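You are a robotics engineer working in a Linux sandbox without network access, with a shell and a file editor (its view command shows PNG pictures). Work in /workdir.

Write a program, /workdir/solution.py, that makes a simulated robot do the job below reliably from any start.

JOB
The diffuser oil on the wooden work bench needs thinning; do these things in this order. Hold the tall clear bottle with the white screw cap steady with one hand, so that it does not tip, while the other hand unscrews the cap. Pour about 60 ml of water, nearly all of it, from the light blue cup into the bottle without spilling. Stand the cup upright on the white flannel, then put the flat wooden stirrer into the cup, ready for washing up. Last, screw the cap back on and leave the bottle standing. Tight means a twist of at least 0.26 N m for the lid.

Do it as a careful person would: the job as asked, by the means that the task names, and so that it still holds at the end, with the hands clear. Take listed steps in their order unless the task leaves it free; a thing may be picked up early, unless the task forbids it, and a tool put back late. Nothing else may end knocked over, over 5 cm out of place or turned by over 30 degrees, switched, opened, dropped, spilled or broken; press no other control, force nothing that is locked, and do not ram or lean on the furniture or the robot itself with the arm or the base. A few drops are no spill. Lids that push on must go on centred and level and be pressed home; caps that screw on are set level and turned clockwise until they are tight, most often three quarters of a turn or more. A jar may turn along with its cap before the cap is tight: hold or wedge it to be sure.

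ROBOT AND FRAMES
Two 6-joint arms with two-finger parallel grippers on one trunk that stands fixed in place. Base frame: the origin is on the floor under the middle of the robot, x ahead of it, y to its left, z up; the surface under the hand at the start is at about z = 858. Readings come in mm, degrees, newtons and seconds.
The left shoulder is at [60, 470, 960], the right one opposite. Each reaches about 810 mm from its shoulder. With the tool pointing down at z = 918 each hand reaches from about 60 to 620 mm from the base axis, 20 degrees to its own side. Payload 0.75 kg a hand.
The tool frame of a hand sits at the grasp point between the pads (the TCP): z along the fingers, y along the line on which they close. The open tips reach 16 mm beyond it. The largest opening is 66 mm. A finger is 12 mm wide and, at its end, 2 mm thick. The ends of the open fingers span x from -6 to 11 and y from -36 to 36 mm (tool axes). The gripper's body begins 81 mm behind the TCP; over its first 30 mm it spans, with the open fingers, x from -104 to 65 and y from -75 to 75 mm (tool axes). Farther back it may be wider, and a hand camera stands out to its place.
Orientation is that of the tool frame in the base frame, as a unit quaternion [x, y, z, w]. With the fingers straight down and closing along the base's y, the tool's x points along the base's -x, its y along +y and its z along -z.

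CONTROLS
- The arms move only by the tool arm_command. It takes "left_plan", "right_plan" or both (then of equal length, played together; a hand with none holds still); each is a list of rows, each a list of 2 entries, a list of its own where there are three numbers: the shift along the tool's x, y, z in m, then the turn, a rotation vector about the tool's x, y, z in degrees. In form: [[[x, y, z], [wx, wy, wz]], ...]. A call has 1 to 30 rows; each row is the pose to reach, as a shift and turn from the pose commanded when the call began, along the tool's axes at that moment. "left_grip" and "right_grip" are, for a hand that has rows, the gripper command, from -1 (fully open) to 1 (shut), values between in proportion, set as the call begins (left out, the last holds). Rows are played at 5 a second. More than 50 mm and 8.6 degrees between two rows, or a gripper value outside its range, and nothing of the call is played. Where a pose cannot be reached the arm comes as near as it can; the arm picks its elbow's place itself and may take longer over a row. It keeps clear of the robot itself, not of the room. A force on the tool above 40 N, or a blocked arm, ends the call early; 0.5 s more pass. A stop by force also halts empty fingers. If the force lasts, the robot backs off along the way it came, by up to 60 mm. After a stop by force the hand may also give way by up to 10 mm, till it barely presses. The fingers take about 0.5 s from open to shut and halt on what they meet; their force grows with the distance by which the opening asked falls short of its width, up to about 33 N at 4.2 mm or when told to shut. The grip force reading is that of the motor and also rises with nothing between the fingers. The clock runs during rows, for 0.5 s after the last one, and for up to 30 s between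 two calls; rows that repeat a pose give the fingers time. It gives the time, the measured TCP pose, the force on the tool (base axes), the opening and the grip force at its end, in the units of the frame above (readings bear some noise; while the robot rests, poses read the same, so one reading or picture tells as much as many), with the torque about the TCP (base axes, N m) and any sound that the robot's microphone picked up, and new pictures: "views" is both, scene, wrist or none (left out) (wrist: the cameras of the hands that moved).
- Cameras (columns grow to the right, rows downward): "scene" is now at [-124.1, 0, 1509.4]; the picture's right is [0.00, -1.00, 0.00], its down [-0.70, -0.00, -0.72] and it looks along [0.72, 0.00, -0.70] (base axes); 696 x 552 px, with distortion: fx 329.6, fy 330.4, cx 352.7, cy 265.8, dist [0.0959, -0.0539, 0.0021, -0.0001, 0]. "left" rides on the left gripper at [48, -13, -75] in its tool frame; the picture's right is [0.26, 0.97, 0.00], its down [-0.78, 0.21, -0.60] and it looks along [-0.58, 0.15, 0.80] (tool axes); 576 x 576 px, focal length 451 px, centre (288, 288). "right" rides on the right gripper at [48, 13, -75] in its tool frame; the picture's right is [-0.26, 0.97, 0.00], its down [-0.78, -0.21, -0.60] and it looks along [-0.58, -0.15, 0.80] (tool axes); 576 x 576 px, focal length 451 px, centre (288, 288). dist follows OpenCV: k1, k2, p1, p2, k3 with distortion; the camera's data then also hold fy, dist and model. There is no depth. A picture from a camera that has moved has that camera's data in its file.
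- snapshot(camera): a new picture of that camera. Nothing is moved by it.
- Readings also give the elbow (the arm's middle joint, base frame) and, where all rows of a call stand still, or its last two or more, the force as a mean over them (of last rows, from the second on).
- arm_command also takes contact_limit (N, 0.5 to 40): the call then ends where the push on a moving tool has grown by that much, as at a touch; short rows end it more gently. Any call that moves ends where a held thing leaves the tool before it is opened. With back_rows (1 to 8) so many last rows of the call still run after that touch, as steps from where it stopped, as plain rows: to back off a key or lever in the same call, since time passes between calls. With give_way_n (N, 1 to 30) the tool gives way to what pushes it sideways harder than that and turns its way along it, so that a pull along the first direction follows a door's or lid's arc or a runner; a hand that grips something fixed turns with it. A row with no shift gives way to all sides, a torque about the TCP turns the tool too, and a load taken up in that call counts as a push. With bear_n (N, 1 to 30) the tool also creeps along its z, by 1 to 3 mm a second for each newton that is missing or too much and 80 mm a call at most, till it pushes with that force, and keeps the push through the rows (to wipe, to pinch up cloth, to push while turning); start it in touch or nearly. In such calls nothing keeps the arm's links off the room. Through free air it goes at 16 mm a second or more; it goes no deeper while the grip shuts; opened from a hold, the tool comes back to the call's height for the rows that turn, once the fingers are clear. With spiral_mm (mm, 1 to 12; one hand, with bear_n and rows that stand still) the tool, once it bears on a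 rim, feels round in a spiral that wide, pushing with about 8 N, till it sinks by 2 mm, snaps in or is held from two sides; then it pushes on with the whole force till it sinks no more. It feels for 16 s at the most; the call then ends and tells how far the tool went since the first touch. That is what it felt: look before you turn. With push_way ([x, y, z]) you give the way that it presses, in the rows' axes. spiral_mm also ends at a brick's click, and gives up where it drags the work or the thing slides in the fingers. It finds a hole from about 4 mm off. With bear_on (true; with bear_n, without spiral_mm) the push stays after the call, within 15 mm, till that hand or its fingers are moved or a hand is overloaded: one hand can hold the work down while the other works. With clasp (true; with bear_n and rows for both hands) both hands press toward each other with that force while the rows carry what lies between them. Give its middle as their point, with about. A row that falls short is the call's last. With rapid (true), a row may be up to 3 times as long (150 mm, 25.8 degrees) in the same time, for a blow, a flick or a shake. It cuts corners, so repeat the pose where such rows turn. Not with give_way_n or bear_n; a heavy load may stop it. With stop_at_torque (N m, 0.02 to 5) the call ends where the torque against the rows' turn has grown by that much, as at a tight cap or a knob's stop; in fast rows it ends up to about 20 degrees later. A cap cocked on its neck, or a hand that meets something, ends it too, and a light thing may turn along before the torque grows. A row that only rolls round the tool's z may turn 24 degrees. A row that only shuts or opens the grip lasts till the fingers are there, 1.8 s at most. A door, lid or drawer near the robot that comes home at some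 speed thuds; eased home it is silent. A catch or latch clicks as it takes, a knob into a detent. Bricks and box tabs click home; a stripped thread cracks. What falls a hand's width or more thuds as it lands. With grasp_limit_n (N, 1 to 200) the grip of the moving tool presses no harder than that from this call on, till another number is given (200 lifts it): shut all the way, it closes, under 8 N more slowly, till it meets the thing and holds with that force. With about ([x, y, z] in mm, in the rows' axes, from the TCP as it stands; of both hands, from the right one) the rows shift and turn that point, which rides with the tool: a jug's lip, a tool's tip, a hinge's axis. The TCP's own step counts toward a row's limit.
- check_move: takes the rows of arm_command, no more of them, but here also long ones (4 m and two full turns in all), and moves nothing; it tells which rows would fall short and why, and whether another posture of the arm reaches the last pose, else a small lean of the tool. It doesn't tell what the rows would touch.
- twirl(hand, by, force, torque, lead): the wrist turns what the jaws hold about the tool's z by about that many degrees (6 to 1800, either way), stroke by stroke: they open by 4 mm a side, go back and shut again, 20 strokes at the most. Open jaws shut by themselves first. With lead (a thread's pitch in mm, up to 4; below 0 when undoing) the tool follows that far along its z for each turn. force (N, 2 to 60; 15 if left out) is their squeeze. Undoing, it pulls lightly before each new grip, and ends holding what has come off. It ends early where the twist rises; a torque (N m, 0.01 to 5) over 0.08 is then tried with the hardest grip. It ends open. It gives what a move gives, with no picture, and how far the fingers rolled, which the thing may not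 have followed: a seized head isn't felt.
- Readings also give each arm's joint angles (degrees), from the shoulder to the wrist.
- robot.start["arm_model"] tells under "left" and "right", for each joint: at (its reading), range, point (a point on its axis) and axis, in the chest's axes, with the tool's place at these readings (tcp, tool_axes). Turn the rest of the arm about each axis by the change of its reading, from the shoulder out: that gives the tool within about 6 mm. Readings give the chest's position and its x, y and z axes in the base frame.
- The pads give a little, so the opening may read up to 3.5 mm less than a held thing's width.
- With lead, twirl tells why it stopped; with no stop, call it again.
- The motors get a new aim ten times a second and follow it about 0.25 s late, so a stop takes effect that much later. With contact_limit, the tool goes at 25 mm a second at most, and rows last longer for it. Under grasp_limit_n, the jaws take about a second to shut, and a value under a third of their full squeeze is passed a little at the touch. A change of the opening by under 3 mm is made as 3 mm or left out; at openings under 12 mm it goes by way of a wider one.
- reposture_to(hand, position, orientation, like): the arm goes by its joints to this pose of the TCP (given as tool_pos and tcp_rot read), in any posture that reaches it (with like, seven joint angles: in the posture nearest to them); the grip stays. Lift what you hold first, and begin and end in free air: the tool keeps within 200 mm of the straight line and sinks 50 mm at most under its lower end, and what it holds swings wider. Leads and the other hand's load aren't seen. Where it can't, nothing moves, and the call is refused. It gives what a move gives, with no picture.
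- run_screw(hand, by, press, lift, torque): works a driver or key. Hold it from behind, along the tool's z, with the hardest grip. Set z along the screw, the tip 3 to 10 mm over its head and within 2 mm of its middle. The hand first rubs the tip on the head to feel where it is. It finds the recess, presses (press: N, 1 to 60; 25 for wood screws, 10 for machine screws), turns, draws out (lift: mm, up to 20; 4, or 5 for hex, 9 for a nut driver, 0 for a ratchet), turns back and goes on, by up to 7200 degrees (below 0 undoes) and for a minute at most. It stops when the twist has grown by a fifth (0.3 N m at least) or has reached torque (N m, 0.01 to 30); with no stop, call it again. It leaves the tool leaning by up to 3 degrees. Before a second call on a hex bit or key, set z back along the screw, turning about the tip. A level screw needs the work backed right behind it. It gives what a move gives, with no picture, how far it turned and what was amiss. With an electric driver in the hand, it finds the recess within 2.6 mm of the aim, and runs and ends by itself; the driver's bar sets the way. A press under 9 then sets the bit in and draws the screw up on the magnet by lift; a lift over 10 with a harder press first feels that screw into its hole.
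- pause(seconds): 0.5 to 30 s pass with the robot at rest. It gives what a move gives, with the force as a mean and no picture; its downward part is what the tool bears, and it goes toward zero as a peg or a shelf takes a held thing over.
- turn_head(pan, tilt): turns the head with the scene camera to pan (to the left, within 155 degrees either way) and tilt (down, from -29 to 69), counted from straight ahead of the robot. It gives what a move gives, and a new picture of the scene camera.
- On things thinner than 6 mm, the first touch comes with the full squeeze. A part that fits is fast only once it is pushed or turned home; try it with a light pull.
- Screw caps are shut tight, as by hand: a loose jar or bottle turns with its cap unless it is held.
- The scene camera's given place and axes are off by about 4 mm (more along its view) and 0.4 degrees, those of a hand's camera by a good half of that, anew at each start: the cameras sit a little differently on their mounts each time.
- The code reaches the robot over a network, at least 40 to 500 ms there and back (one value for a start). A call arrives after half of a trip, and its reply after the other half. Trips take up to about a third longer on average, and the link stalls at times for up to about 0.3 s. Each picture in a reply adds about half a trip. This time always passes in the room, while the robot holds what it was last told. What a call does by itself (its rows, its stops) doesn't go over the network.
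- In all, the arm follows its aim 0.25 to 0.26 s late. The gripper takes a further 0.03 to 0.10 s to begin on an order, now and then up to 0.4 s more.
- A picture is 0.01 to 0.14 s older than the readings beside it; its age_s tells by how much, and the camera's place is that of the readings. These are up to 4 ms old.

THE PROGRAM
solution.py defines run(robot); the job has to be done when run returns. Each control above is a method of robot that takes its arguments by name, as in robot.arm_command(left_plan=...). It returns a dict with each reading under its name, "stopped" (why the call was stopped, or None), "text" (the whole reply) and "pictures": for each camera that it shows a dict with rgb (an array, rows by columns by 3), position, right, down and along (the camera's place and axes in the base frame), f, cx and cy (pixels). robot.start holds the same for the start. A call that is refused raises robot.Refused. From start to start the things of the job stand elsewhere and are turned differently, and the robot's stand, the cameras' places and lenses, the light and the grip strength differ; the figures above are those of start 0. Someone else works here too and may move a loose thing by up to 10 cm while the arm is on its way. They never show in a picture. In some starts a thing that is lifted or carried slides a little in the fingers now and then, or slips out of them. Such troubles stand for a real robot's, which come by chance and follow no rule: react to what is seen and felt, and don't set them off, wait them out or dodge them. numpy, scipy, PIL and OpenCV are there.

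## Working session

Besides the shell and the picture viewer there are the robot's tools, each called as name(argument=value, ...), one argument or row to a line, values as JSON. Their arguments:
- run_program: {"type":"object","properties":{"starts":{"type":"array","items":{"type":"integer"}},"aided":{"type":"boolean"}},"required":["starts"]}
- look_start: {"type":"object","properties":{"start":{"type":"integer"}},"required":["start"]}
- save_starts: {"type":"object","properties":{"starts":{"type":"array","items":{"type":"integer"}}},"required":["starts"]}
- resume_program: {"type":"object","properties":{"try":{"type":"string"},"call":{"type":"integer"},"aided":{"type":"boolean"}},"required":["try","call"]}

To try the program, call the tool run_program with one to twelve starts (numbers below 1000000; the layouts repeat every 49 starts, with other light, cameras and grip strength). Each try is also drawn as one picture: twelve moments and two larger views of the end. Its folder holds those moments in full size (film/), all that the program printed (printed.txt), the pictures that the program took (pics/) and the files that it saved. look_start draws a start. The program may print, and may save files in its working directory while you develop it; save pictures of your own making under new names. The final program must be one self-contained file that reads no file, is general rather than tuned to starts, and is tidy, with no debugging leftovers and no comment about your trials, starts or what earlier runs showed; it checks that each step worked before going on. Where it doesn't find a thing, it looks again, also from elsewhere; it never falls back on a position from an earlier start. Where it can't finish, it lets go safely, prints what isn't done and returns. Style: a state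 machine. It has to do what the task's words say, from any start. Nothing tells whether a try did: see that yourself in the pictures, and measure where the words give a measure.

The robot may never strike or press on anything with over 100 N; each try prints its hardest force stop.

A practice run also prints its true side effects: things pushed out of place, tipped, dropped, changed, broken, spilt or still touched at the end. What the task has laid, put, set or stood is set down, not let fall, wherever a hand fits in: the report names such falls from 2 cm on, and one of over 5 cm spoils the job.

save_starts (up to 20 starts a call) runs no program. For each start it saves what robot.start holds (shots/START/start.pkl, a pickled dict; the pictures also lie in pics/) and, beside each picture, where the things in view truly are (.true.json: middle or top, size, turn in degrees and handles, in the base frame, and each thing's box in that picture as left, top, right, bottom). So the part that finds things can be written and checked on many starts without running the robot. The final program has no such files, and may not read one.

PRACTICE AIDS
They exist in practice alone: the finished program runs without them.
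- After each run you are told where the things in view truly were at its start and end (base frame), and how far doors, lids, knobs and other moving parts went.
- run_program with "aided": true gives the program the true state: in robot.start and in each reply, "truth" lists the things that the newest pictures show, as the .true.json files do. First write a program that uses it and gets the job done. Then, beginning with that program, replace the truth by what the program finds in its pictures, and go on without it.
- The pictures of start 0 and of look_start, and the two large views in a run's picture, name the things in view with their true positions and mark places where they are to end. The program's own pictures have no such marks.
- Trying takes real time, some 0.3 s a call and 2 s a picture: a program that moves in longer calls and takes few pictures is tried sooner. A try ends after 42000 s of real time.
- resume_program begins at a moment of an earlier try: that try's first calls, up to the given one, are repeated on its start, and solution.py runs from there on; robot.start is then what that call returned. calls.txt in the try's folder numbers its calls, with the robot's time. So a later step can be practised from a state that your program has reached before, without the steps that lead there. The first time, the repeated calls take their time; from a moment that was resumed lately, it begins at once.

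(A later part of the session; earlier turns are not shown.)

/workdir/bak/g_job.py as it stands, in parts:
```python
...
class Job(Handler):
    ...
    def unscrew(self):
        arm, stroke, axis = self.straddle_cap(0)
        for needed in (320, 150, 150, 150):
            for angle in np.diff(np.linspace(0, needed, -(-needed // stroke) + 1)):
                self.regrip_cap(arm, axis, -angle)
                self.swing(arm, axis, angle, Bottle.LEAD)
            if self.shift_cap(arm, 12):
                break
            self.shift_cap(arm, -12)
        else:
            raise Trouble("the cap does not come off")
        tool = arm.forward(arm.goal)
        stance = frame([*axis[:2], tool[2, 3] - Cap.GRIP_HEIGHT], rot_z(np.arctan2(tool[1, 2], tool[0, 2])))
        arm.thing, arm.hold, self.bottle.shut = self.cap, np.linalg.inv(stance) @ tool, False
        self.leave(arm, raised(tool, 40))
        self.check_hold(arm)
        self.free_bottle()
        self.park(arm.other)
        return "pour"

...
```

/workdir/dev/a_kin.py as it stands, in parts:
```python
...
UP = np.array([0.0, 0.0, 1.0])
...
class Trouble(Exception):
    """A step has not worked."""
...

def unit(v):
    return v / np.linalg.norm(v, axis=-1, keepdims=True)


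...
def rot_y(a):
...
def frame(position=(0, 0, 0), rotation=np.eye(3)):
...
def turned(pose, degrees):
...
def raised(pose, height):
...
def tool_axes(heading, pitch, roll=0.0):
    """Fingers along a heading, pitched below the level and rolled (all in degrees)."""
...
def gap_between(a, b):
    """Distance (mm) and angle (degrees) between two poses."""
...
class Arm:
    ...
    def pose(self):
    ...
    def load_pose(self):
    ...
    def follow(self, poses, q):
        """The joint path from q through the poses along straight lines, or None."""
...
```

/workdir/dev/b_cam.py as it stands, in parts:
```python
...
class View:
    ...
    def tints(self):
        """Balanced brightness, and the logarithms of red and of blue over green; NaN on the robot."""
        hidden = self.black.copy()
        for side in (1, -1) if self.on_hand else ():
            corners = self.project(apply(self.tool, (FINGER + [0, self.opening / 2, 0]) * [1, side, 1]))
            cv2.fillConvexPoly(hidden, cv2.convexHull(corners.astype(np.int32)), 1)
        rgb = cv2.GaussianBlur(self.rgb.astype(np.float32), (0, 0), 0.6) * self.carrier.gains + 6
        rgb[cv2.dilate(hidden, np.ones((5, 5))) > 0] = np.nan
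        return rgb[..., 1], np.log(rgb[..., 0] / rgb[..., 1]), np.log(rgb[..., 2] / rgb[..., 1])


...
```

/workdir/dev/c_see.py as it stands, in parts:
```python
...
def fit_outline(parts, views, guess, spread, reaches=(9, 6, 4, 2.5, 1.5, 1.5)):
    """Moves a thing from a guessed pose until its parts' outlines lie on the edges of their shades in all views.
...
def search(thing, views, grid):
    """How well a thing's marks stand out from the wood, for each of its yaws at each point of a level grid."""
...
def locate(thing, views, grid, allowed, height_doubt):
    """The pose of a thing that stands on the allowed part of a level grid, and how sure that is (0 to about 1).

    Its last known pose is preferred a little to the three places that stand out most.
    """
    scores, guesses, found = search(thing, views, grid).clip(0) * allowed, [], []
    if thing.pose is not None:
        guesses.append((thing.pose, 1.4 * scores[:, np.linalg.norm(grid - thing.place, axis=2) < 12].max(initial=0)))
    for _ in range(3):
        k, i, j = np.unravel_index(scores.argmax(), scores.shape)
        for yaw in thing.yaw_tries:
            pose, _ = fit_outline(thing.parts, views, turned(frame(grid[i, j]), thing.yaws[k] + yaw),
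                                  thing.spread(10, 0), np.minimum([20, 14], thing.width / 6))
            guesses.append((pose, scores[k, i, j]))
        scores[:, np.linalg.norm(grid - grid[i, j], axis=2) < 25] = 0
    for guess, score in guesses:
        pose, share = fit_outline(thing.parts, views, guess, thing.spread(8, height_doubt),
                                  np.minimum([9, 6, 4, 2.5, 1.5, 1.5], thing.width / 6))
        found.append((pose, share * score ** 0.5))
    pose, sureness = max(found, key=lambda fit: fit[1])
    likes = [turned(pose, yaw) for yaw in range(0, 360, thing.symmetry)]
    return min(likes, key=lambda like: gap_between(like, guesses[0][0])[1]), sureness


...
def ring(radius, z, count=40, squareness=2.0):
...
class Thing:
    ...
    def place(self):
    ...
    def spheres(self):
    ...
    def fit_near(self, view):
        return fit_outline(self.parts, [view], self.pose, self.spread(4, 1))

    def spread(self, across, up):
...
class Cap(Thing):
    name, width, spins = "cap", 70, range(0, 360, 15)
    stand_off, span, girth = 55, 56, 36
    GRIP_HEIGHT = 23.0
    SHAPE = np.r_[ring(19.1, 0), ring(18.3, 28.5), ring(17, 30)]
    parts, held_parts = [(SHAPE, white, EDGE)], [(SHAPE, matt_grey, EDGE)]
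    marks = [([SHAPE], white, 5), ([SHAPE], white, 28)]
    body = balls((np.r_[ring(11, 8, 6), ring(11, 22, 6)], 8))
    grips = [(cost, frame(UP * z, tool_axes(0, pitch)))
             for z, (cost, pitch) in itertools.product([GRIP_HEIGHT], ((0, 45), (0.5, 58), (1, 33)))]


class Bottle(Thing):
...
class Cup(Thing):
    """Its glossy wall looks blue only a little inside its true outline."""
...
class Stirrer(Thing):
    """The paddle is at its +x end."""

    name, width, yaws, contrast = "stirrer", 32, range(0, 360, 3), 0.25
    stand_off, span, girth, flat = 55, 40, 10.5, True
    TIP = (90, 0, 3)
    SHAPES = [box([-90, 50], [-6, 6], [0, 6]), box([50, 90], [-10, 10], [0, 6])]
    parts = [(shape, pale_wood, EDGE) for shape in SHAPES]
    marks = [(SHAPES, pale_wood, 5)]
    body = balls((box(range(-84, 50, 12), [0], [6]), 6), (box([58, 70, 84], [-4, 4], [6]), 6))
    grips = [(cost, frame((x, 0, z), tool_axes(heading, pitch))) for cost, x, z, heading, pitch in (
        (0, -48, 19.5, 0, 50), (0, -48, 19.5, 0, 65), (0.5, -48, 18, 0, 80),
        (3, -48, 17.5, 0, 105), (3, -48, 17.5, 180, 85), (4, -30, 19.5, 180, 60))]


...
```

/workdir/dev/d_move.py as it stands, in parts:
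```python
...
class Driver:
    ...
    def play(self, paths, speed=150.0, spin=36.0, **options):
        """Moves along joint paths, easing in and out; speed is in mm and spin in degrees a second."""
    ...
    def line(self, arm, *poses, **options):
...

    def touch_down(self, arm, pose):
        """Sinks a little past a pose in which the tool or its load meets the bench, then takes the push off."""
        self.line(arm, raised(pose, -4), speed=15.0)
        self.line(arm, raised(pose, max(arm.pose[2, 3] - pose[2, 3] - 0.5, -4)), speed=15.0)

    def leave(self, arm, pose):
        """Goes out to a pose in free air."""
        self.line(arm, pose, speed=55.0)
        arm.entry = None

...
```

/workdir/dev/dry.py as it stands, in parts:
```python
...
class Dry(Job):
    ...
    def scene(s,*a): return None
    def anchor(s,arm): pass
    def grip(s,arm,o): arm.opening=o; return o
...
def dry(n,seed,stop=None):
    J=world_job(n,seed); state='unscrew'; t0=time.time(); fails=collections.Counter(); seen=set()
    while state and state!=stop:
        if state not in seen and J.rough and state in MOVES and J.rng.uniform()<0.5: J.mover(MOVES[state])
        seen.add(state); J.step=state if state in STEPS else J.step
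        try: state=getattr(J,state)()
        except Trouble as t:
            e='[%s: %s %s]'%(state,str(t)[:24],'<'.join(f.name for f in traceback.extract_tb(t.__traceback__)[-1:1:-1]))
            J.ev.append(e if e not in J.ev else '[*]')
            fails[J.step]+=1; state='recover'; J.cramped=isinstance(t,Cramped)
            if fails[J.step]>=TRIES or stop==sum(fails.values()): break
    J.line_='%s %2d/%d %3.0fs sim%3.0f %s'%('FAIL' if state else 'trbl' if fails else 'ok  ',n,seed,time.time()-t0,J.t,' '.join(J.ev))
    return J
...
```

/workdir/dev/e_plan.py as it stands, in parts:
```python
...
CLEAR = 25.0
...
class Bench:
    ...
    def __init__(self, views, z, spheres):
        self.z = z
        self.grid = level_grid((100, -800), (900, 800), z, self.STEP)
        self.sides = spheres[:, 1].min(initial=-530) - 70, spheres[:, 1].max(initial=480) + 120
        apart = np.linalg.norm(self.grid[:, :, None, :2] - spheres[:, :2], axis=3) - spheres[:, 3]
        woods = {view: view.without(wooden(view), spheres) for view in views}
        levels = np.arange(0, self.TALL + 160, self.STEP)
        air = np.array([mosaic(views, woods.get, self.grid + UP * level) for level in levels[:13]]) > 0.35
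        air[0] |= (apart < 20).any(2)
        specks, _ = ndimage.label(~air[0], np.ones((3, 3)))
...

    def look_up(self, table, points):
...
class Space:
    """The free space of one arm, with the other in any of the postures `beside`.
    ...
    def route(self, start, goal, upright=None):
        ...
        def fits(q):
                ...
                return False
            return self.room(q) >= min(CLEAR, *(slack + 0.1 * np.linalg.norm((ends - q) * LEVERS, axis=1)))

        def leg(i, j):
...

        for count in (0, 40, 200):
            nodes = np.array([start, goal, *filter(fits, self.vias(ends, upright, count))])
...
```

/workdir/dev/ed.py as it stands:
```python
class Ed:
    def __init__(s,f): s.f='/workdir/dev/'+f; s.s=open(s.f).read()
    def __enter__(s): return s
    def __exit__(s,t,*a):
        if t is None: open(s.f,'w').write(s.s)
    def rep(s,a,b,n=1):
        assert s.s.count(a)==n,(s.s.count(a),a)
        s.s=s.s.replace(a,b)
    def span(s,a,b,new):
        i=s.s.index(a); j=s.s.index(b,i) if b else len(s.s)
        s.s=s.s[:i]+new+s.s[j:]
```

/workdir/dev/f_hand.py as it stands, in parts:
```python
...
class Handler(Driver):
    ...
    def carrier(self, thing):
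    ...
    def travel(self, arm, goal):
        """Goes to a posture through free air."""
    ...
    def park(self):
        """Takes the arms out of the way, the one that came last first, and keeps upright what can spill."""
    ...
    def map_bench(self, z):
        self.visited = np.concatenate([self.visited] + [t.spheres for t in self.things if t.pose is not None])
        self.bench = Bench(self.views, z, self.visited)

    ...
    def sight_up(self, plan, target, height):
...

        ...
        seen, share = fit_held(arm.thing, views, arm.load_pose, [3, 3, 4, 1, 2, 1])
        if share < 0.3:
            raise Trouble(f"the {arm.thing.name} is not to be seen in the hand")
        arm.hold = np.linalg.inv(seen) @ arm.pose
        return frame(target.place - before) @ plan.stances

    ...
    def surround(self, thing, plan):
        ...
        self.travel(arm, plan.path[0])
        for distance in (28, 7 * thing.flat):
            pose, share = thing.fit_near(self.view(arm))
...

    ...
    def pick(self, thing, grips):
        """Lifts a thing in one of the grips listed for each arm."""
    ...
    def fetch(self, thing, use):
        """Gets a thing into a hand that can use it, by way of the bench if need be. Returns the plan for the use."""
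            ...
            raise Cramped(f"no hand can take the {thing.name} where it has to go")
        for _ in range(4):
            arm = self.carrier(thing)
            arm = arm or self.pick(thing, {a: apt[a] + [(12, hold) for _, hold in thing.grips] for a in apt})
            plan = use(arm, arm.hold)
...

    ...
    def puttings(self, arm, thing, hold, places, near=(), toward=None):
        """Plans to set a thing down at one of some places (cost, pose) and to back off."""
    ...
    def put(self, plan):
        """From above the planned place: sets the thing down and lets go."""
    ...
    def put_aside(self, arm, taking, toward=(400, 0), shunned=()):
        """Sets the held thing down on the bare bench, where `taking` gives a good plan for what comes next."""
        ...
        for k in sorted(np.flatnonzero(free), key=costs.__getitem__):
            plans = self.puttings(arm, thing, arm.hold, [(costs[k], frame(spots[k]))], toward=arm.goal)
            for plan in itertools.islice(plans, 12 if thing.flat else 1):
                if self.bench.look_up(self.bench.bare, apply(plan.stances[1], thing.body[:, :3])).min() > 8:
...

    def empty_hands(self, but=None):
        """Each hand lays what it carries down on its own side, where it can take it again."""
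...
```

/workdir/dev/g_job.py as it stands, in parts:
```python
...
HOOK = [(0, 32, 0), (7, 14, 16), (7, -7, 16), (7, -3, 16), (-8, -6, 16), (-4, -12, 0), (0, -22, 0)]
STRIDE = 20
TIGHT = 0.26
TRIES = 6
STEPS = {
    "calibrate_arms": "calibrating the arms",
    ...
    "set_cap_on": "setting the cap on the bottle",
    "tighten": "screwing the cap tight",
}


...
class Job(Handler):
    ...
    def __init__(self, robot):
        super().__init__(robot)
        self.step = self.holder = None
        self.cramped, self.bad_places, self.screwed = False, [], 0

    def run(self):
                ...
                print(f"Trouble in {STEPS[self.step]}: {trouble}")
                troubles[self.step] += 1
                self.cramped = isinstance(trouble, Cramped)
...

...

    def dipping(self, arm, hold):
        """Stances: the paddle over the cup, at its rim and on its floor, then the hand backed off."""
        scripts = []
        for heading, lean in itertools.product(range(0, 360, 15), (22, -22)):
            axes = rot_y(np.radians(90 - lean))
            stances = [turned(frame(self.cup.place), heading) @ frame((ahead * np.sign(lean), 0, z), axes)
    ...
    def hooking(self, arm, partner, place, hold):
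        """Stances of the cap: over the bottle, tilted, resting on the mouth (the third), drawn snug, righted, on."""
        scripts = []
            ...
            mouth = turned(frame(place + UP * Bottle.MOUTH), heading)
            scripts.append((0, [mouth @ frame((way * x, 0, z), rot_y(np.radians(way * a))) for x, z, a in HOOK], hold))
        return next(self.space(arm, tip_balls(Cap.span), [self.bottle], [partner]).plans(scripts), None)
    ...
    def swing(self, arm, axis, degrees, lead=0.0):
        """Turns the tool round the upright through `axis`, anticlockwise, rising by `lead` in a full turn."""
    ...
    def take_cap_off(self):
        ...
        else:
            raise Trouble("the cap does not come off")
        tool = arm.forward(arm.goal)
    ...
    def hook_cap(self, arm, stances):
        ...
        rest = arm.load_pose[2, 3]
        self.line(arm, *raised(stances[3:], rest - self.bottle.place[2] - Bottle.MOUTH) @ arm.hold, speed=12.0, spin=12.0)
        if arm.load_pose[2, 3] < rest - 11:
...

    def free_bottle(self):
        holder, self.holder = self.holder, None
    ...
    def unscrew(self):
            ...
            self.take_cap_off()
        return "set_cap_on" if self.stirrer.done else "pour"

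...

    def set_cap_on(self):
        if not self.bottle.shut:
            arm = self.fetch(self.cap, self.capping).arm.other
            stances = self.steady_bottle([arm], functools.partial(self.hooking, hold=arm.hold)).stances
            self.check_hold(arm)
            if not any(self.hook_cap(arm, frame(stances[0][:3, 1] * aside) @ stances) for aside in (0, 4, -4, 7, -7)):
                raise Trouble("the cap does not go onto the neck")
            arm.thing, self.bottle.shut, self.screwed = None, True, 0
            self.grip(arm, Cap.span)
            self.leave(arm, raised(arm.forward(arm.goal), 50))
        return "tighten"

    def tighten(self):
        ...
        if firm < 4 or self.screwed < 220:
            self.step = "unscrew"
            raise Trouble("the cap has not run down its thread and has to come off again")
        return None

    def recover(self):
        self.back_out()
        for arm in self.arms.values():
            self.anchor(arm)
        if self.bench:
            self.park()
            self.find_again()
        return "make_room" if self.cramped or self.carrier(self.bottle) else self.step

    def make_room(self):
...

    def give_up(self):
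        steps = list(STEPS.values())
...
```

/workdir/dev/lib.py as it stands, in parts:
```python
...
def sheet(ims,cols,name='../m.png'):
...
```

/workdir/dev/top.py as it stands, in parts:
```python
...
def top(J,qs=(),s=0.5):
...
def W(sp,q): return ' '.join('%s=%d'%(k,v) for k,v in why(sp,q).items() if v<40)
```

```bash
cd /workdir/dev; cp [a-z]_*.py ../bak/; python3 - <<'E'
from ed import Ed
with Ed('a_kin.py') as e:
    e.rep('''def unit(v):''','''class Stuck(Trouble):
    """A thing does not yield, so that trying again is of little use."""


def unit(v):''')
with Ed('c_see.py') as e:
    e.rep('''        return fit_outline(self.parts, [view], self.pose, self.spread(4, 1))''','''        return fit_outline(self.parts, [view], self.pose, self.spread(4, 0 if self.flat else 1))''')
    e.rep('''    grips = [(cost, frame(UP * z, tool_axes(0, pitch)))
             for z, (cost, pitch) in itertools.product([GRIP_HEIGHT], ((0, 45), (0.5, 58), (1, 33)))]''',
'''    grips = [(cost, frame(UP * z, tool_axes(0, pitch)))
             for cost, z, pitch in ((0, GRIP_HEIGHT, 45), (0.5, GRIP_HEIGHT, 58), (1, GRIP_HEIGHT, 33))]''')
    e.rep('''    scores, guesses, found = search(thing, views, grid).clip(0) * allowed, [], []
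''','''    scores, guesses, found = search(thing, views, grid), [], []
    scores *= allowed & (scores > 0)
''')
with Ed('b_cam.py') as e:
    e.rep('''        return rgb[..., 1], np.log''','''        return rgb[..., 1].copy(), np.log''')
with Ed('d_move.py') as e:
    e.span('    def touch_down','    def leave','''    def ease(self, arm):
        """Takes the push off a tool that has met something, without moving it."""
        arm.goal, arm.way = arm.joints, np.zeros(6)
        self.play({arm: [arm.goal]})

    def touch_down(self, arm, pose):
        """Sinks in short steps to a pose and past it, until the tool stays behind because it has met the bench."""
        before = np.inf
        for height in np.arange(1.5, -14, -2.5):
            path = arm.follow([raised(pose, height)], arm.goal)
            if not path or self.play({arm: path}, speed=15.0)["stopped"] or arm.pose[2, 3] > before - 1:
                break
            before = arm.pose[2, 3]
        if arm.pose[2, 3] > pose[2, 3] + 12:
            raise Trouble(f"the {arm.name} hand does not get down to the bench")
        self.ease(arm)

''')
with Ed('e_plan.py') as e:
    e.rep('''        apart = np.linalg.norm(self.grid[:, :, None, :2] - spheres[:, :2], axis=3) - spheres[:, 3]''',
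          '''        apart = np.array([cdist(row[:, :2], spheres[:, :2]) - spheres[:, 3] for row in self.grid], np.float32)''')
with Ed('f_hand.py') as e:
    e.rep('''        self.visited = np.concatenate([self.visited] + [t.spheres for t in self.things if t.pose is not None])
''','''        for thing in self.things:
            if thing.pose is not None and cdist(thing.spheres, self.visited).min(1, initial=np.inf).max() > 6:
                self.visited = np.r_[self.visited, thing.spheres]
''')
    e.rep('''        if share < 0.3:
            raise Trouble(f"the {arm.thing.name} is not to be seen in the hand")
        arm.hold = np.linalg.inv(seen) @ arm.pose
''','''        if share > 0.3:
            arm.hold = np.linalg.inv(seen) @ arm.pose
        elif arm.thing.spills:
            raise Trouble(f"the {arm.thing.name} is not to be seen in the hand")
''')
    e.rep('''for distance in (28, 7 * thing.flat):''','''for distance in (28, 11 * thing.flat):''')
with Ed('g_job.py') as e:
    e.rep('''troubles[self.step] += 1''','''troubles[self.step] += 3 if isinstance(trouble, Stuck) else 1''')
    e.rep('''self.cramped, self.bad_places, self.screwed = False, [], 0''','''self.cramped = self.cocked = False
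        self.bad_places, self.screwed = [], 0''')
    e.rep('''        """Stances of the cap: over the bottle, tilted, resting on the mouth (the third), drawn snug, righted, on."""''',
          '''        """Stances of the cap: over the bottle, tilted, resting on the mouth (the third), snug, righted, on, turned."""''')
    e.rep('''            scripts.append((0, [mouth @ frame((way * x, 0, z), rot_y(np.radians(way * a))) for x, z, a in HOOK], hold))''',
'''            stances = [mouth @ frame((way * x, 0, z), rot_y(np.radians(way * tilt))) for x, z, tilt in HOOK]
            scripts.append((0, stances + [raised(turned(stances[-1], -2 * STRIDE), -5)], hold))''')
    e.span('''        self.line(arm, *raised(stances[3:], rest''','''    def free_bottle''','''        stances = raised(stances, rest - self.bottle.place[2] - Bottle.MOUTH)
        self.line(arm, *stances[3:-1] @ arm.hold, speed=12.0, spin=12.0)
        if arm.load_pose[2, 3] < rest - 11:
            return True
        self.line(arm, raised(arm.pose, 12), speed=30.0)
        return False

    def start_thread(self, arm):
        """Presses the hooked cap lightly onto its thread, turns it until that holds it, and lets go."""
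        self.ease(arm)
        self.line(arm, raised(arm.pose, -6), speed=12.0)
        arm.thing, self.bottle.shut, self.screwed = None, True, 2 * STRIDE
        self.swing(arm, arm.load_pose[:3, 3], -self.screwed, Bottle.LEAD)
        self.ease(arm)
        self.grip(arm, Cap.span)
        self.leave(arm, raised(arm.pose, 50))

''')
    e.rep('''        return "set_cap_on" if self.stirrer.done else "pour"''','''        return "pour"''')
    e.rep('''    def set_cap_on(self):
''','''    def set_cap_on(self):
        if self.cocked and self.bottle.shut:
            self.take_cap_off()
        self.cocked = False
''')
    e.span('''            arm.thing, self.bottle.shut, self.screwed = None, True, 0''','''        return "tighten"''','''            self.start_thread(arm)
''')
    e.rep('''            self.step = "unscrew"''','''            self.step, self.cocked = "set_cap_on", True''')
E
sed -i 's/    def anchor(s,arm): pass/    def anchor(s,arm): pass\n    def touch_down(s,arm,pose): s.line(arm,raised(pose,-3),pose)/' dry.py
cat > t17.py <<'E'
from dry import *
for n,seed in eval(sys.argv[1]):
    print(dry(n,seed).line_[:400])
E
python3 t17.py "[(19,6),(37,8),(2,12),(29,12),(9,7),(19,10),(7,10)]"; cat top.py
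```

```text
FAIL 19/6  21s sim289 r:bot r:bot r:cup slide l:cup r:cup mv-sti [dip_stirrer: the stirrer is out of re surround<pick<fetch] l:bot l:sti [dip_stirrer: there is no place to put put_aside<fetch] [recover: the left arm cannot reac move<travel<park] [*] [*] [*]
FAIL 37/8  14s sim197 l:bot slide slide l:bot mv-bot l:cup r:cup [stand_cup: the right arm cannot rea move<travel<park] [recover: the right arm cannot rea move<travel<park] [*] [*] [*] [*]
ok    2/12   3s sim313 r:bot l:cup mv-sti l:sti l:cap r:bot
FAIL 29/12   4s sim153 r:bot l:cup slide slide [stand_cup: the left arm cannot reac move<travel<park] [recover: the left arm cannot reac move<travel<park] [*] [*] [*] [*]
FAIL  9/7  60s sim400 r:bot l:cup mv-fla mv-sti [dip_stirrer: the stirrer is out of re surround<pick<fetch] l:bot [*] l:bot [*] l:bot [*] l:bot [*] l:bot [*]
FAIL 19/10  58s sim483 r:bot slide r:bot r:cup l:cup r:cup mv-sti [dip_stirrer: the stirrer is out of re surround<pick<fetch] l:bot [*] l:bot [*] l:bot [*] l:bot [*] r:bot [*]
FAIL  7/10   5s sim136 r:bot slide [pour: there is no place to put put_aside<empty_hands<fetch] [make_room: there is no place to put put_aside<empty_hands] [*] [*] [*] [*]
from dry import *
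def top(J,qs=(),s=0.5):
    b=J.bench; h=(b.distances==0)[:,:,:20].sum(2)*8; over=(b.distances==0)[:,:,25]
    img=np.dstack([255-h*1.2-40*(h>0),255-h*1.2-40*(h>0)-25*(b.bare<=0),255-h*1.2-60*over]).clip(0,255).astype(np.uint8)
    img=np.vstack([np.full((20,*img.shape[1:]),230,np.uint8),img]); img=cv2.resize(img[::-1,::-1],None,fx=8*s,fy=8*s,interpolation=0)
    P=lambda p:(int((796-p[1])*s),int((896-p[0])*s))
    for t,c in zip(J.things,[(0,120,255),(0,0,0),(200,120,0),(0,180,0),(255,0,255)]):
        if t.pose is not None:
            for p in t.spheres: cv2.circle(img,P(p),int(p[3]*s),c,1)
    for a,q in list(qs) or [(a,a.goal) for a in J.arms.values()]:
        pose,l=link_balls(a,q)
        for p in np.r_[l,moved(pose,np.r_[tip_balls(a.opening,a.thing,a.hold),HAND_BALLS])]: cv2.circle(img,P(p),int(p[3]*s),(255,0,0),1)
    return img[int(100*s):]
def why(sp,q):
    pose, links = link_balls(sp.arm, q); hand = moved(pose, np.r_[sp.tips, HAND_BALLS]); whole = np.r_[hand, links[5:]]; wary = whole[sp.exempt:]
    return dict(clut=sp.bench.clearance(whole), far=spacing(whole, sp.far), near=spacing(wary, sp.near),z=(wary[:, 2] - wary[:, 3]).min() - sp.bench.z, self=spacing(hand[:-2], links) + CLEAR,side=sp.bench.side_room(links[6, 1]) - 85)
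def W(sp,q): return ' '.join('%s=%d'%(k,v) for k,v in why(sp,q).items() if v<40)
```

```bash
cd /workdir/dev; sed -i 's/raise Trouble("the cap does not come off")/raise Stuck("the cap does not come off")/' g_job.py; cat > t18.py <<'E'
from top import *
ims=[]; last={}
_r=Space.route
def route(s,a,b,u=None):
    p=_r(s,a,b,u)
    if p is None: last['x']=(s,a,b,u)
    return p
Space.route=route
for n,seed,stop in eval(sys.argv[1]):
    last.clear(); J=dry(n,seed,stop); qs=[(a,a.goal) for a in J.arms.values()]
    print(n,seed,J.ev[-1],{t.name:t.place[:2].astype(int).tolist() for t in J.things if t.pose is not None})
    if last:
        s,a,b,u=last['x']; print('  ',s.arm.name,np.degrees(a).astype(int),W(s,a),'->',np.degrees(b).astype(int),W(s,b),u is not None); qs.append((s.arm,b))
    ims.append(top(J,qs,0.4))
sheet(ims,2)
E
python3 t18.py "[(19,6,3),(37,8,1),(29,12,1),(9,7,2),(19,10,2),(7,10,1)]"
```

```text
19 6 [recover: the left arm cannot reac move<travel<park] {'cup': [404, -532], 'bottle': [380, 0], 'flannel': [403, -531], 'cap': [409, 358]}
   left [ 34  43  58  40  65 -79] clut=22 -> [  0 -22  82   0 112   0]  False
37 8 [stand_cup: the right arm cannot rea move<travel<park] {'cup': [395, -362], 'bottle': [299, -171], 'stirrer': [305, 24], 'flannel': [396, -361], 'cap': [500, -90]}
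   right [ -23   -7  141   70   62 -127] clut=21 far=27 side=38 -> [  0 -22  82   0 112   0]  False
29 12 [stand_cup: the left arm cannot reac move<travel<park] {'cup': [346, -130], 'bottle': [430, 148], 'stirrer': [289, 439], 'flannel': [346, -130], 'cap': [290, 240]}
   left [ 51  32  85  70  35 -91] far=23 -> [  0 -22  82   0 112   0]  False
9 7 [*] {'cup': [397, -174], 'bottle': [350, 90], 'stirrer': [352, 279], 'flannel': [397, -173], 'cap': [408, 301]}
19 10 [*] {'cup': [405, -532], 'bottle': [350, -180], 'stirrer': [497, 32], 'flannel': [404, -533], 'cap': [411, 360]}
7 10 [pour: there is no place to put put_aside<empty_hands<fetch] {'cup': [537, 415], 'bottle': [461, 48], 'stirrer': [568, 255], 'flannel': [521, -190]}
```

View /workdir/m.png

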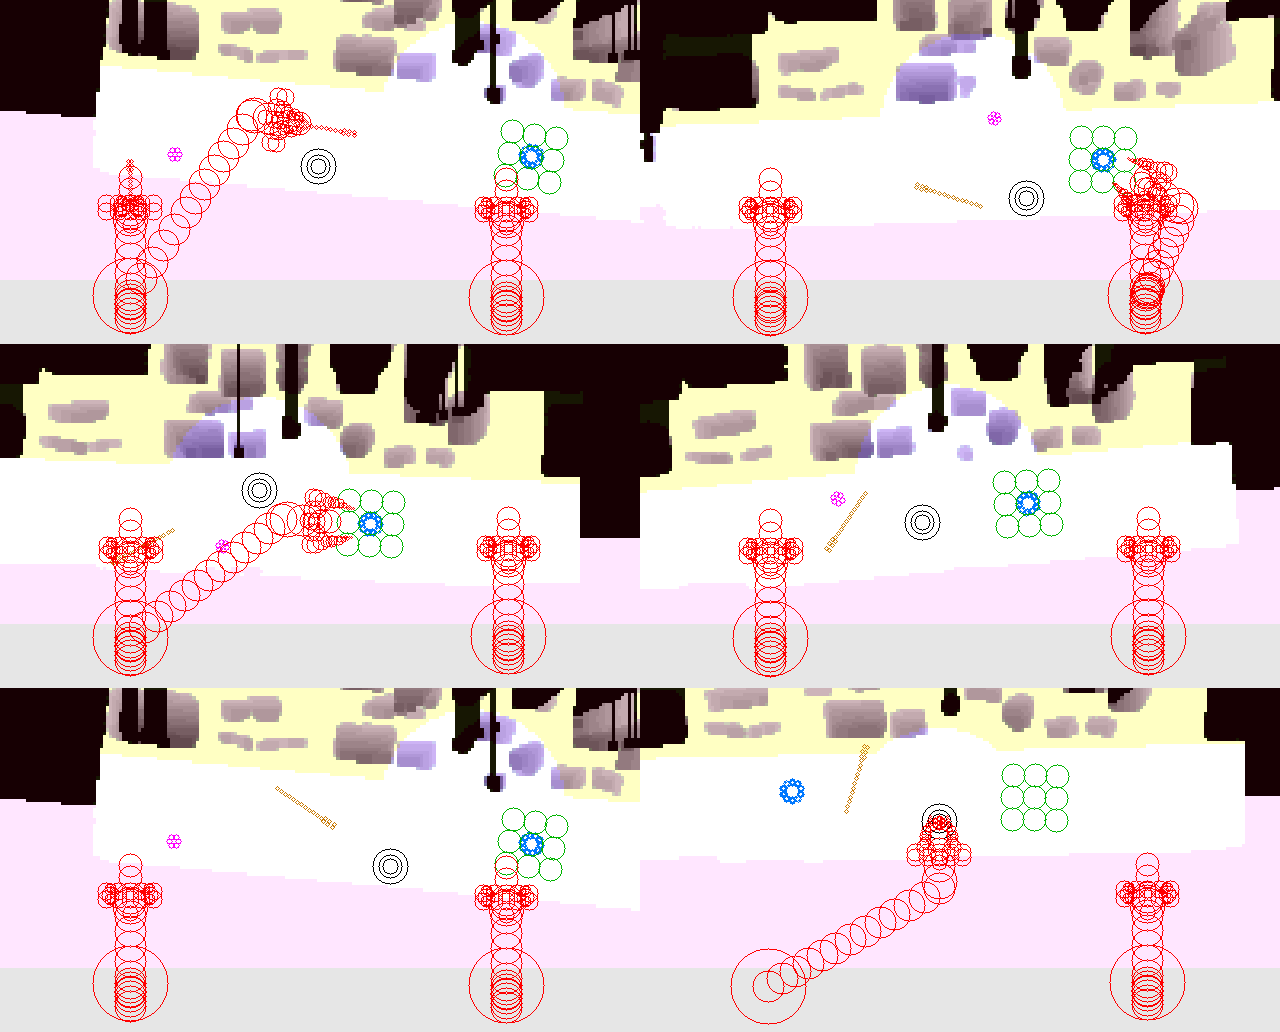

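```bash
cd /workdir/dev; python3 - <<'E'
from ed import Ed
with Ed('e_plan.py') as e:
    e.rep('''min(CLEAR, *(slack''','''min(clear, *(slack''')
    e.rep('''        for count in (0, 40, 200):''','''        for count, clear in ((0, CLEAR), (40, CLEAR), (200, CLEAR), (240, CLEAR / 2)):''')
with Ed('c_see.py') as e:
    e.rep('''    """The paddle is at its +x end."""''','''    """The paddle is at its +x end. The grips near the paddle only serve to move it."""''')
    e.rep('''(4, -30, 19.5, 180, 60))]''','''(4, -30, 19.5, 180, 60),
        (8, 20, 19.5, 0, 65), (8, 20, 19.5, 180, 65))]''')
with Ed('f_hand.py') as e:
    e.rep('''            plans = self.puttings(arm, thing, arm.hold, [(costs[k], frame(spots[k]))], toward=arm.goal)
''','''            places = [(costs[k] + height, frame(spots[k] + UP * height)) for height in (0, 12)]
            plans = self.puttings(arm, thing, arm.hold, places, toward=arm.goal)
''')
    e.rep('''[(12, hold) for _, hold in thing.grips] for a in apt})''','''others for a in apt})''')
    e.rep('''        for _ in range(4):
            arm = self.carrier(thing)
            arm = arm or self.pick''','''        others = [(12 + cost / 4, hold) for cost, hold in thing.grips]
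        for _ in range(4):
            arm = self.carrier(thing) or self.pick''')
with Ed('g_job.py') as e:
    e.rep('''        """Stances: the paddle over the cup, at its rim and on its floor, then the hand backed off."""
''','''        """Stances: the paddle over the cup, at its rim and on its floor, then the hand backed off."""
        if Stirrer.TIP[0] - hold[0, 3] < Cup.HEIGHT + 15:
            return None
''')
    e.rep('''    "tighten": "screwing the cap tight",
''','''    "tighten": "screwing the cap tight",
    "return_bottle": "standing the bottle where it was",
''')
    e.rep('''TRIES = 6
''','''NEARBY = 150
TRIES = 6
''')
    e.rep('''        self.step = self.holder = None''','''        self.step = self.holder = self.home = None''')
    e.rep('''has to come off again")
        return None
''','''has to come off again")
        return "return_bottle"

    def return_bottle(self):
        if self.home is None or not self.carrier(self.bottle) and gap_between(self.bottle.pose, self.home)[0] < NEARBY:
            return None
        plan = self.fetch(self.bottle, self.returning)
        self.travel(plan.arm, plan.path[0])
        self.put(plan)
        self.park()
        return None
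''')
    e.rep('''    def dipping(self''','''    def returning(self, arm, hold):
        places = [(np.hypot(x, y) / 10, self.home @ frame((x, y, 0))) for x, y, _ in [(0, 0, 0), *ring(80, 0, 8)]]
        places = [(cost, pose) for cost, pose in places if self.bench.look_up(self.bench.bare, pose[None, :3, 3]) > 40]
        return next(self.puttings(arm, self.bottle, hold, places), None)

    def dipping(self''')
    e.span('''        return "make_room" if self.cramped''','''    def give_up''','''        crowded = self.cramped or self.carrier(self.bottle)
        return "make_room" if crowded and self.step != "return_bottle" else self.step

    def make_room(self):
        """Stands the bottle where both hands can work on it, off wherever it was in the way or out of reach."""
        self.empty_hands(but=self.bottle)
        arm = self.carrier(self.bottle)
        if not arm:
            pose = self.bottle.pose
            arm = self.pick(self.bottle, dict.fromkeys(self.arms.values(), Bottle.grips))
            self.home = pose if self.home is None else self.home
            self.bad_places.append(pose[:3, 3])
        here = arm.load_pose[:2, 3]
        way = (450, -130 * np.sign(self.flannel.place[1])) - here
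        self.put_aside(arm, self.screwing, here + way * min(1, 110 / np.linalg.norm(way)), self.bad_places)
        return self.step

''')
E
sed -i "s/^    J.line_=/    J.ev.append('d%d'%gap_between(J.bottle.pose,J.home)[0] if J.home is not None and J.bottle.pose is not None else '')\n    J.line_=/" dry.py
python3 t17.py "[(19,6),(37,8),(29,12),(9,7),(19,10),(7,10)]" & python3 dry.py "[0]" > /tmp/d0.txt; wait; cut -c1-250 /tmp/d0.txt
```

```text
ok   19/6  14s sim429 r:bot l:bot l:cup slide r:cup mv-sti r:sti r:sti r:cap l:bot slide r:bot slide d0
ok   37/8  17s sim398 l:bot slide slide l:bot mv-bot l:cup r:cup r:sti mv-cap r:cap l:bot l:bot d0
ok   29/12   6s sim331 r:bot l:cup slide slide mv-sti l:sti l:cap r:bot 
ok    9/7   4s sim339 r:bot l:cup mv-fla mv-sti l:sti r:sti l:cap r:bot 
ok   19/10  14s sim442 r:bot slide l:bot l:cup r:cup l:sti slide r:sti slide mv-cap r:cap slide l:bot r:bot slide d0
trbl  7/10  14s sim396 r:bot slide l:cup slide r:cup slide l:sti [dip_stirrer: there is no place to put put_aside<fetch] l:bot l:sti mv-bot l:cap r:bot d68
ok    0/0  11s sim331 l:bot r:bot l:cup l:sti l:cap r:bot d126
ok    1/0   6s sim325 r:bot l:cup r:cup l:sti l:cap r:bot 
ok    2/0   4s sim321 r:bot l:cup l:sti l:cap r:bot 
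trbl  3/0  11s sim427 l:bot l:cup r:cup r:sti r:cap l:bot [set_cap_on: the right arm cannot rea move<line<leave<start_thread] l:bot r:bot d139
ok    4/0   4s sim319 r:bot l:cup l:sti l:cap r:bot 
ok    5/0   4s sim315 r:bot l:cup l:sti l:cap r:bot 
trbl  6/0  13s sim448 r:bot l:cup r:cup r:sti l:cap r:bot [set_cap_on: the left arm cannot reac move<line<leave<start_thread] l:bot r:bot l:bot d0
ok    7/0   4s sim342 r:bot l:cup r:cup l:sti l:cap r:bot 
ok    8/0   5s sim336 l:bot l:cup r:cup l:sti r:cap l:bot 
ok    9/0   4s sim308 r:bot l:cup l:sti l:cap r:bot 
ok   10/0   5s sim372 r:bot l:cup r:cup l:sti l:sti r:cap l:bot 
ok   12/0   4s sim311 r:bot l:cup l:sti l:cap r:bot 
ok   16/0  11s sim368 l:bot r:bot l:cup r:cup l:sti l:cap r:bot d137
ok   17/0   5s sim338 r:bot l:cup l:sti r:sti l:cap r:bot 
ok   19/0  15s sim440 r:bot l:bot l:cup r:cup l:sti r:sti r:cap l:bot r:bot d0
ok   29/0   7s sim326 r:bot l:cup l:sti l:cap r:bot 
ok   30/0   5s sim314 r:bot l:cup l:sti l:cap r:bot 
ok   37/0  18s sim396 l:bot l:bot r:cup r:sti r:cap l:bot l:bot d0
```

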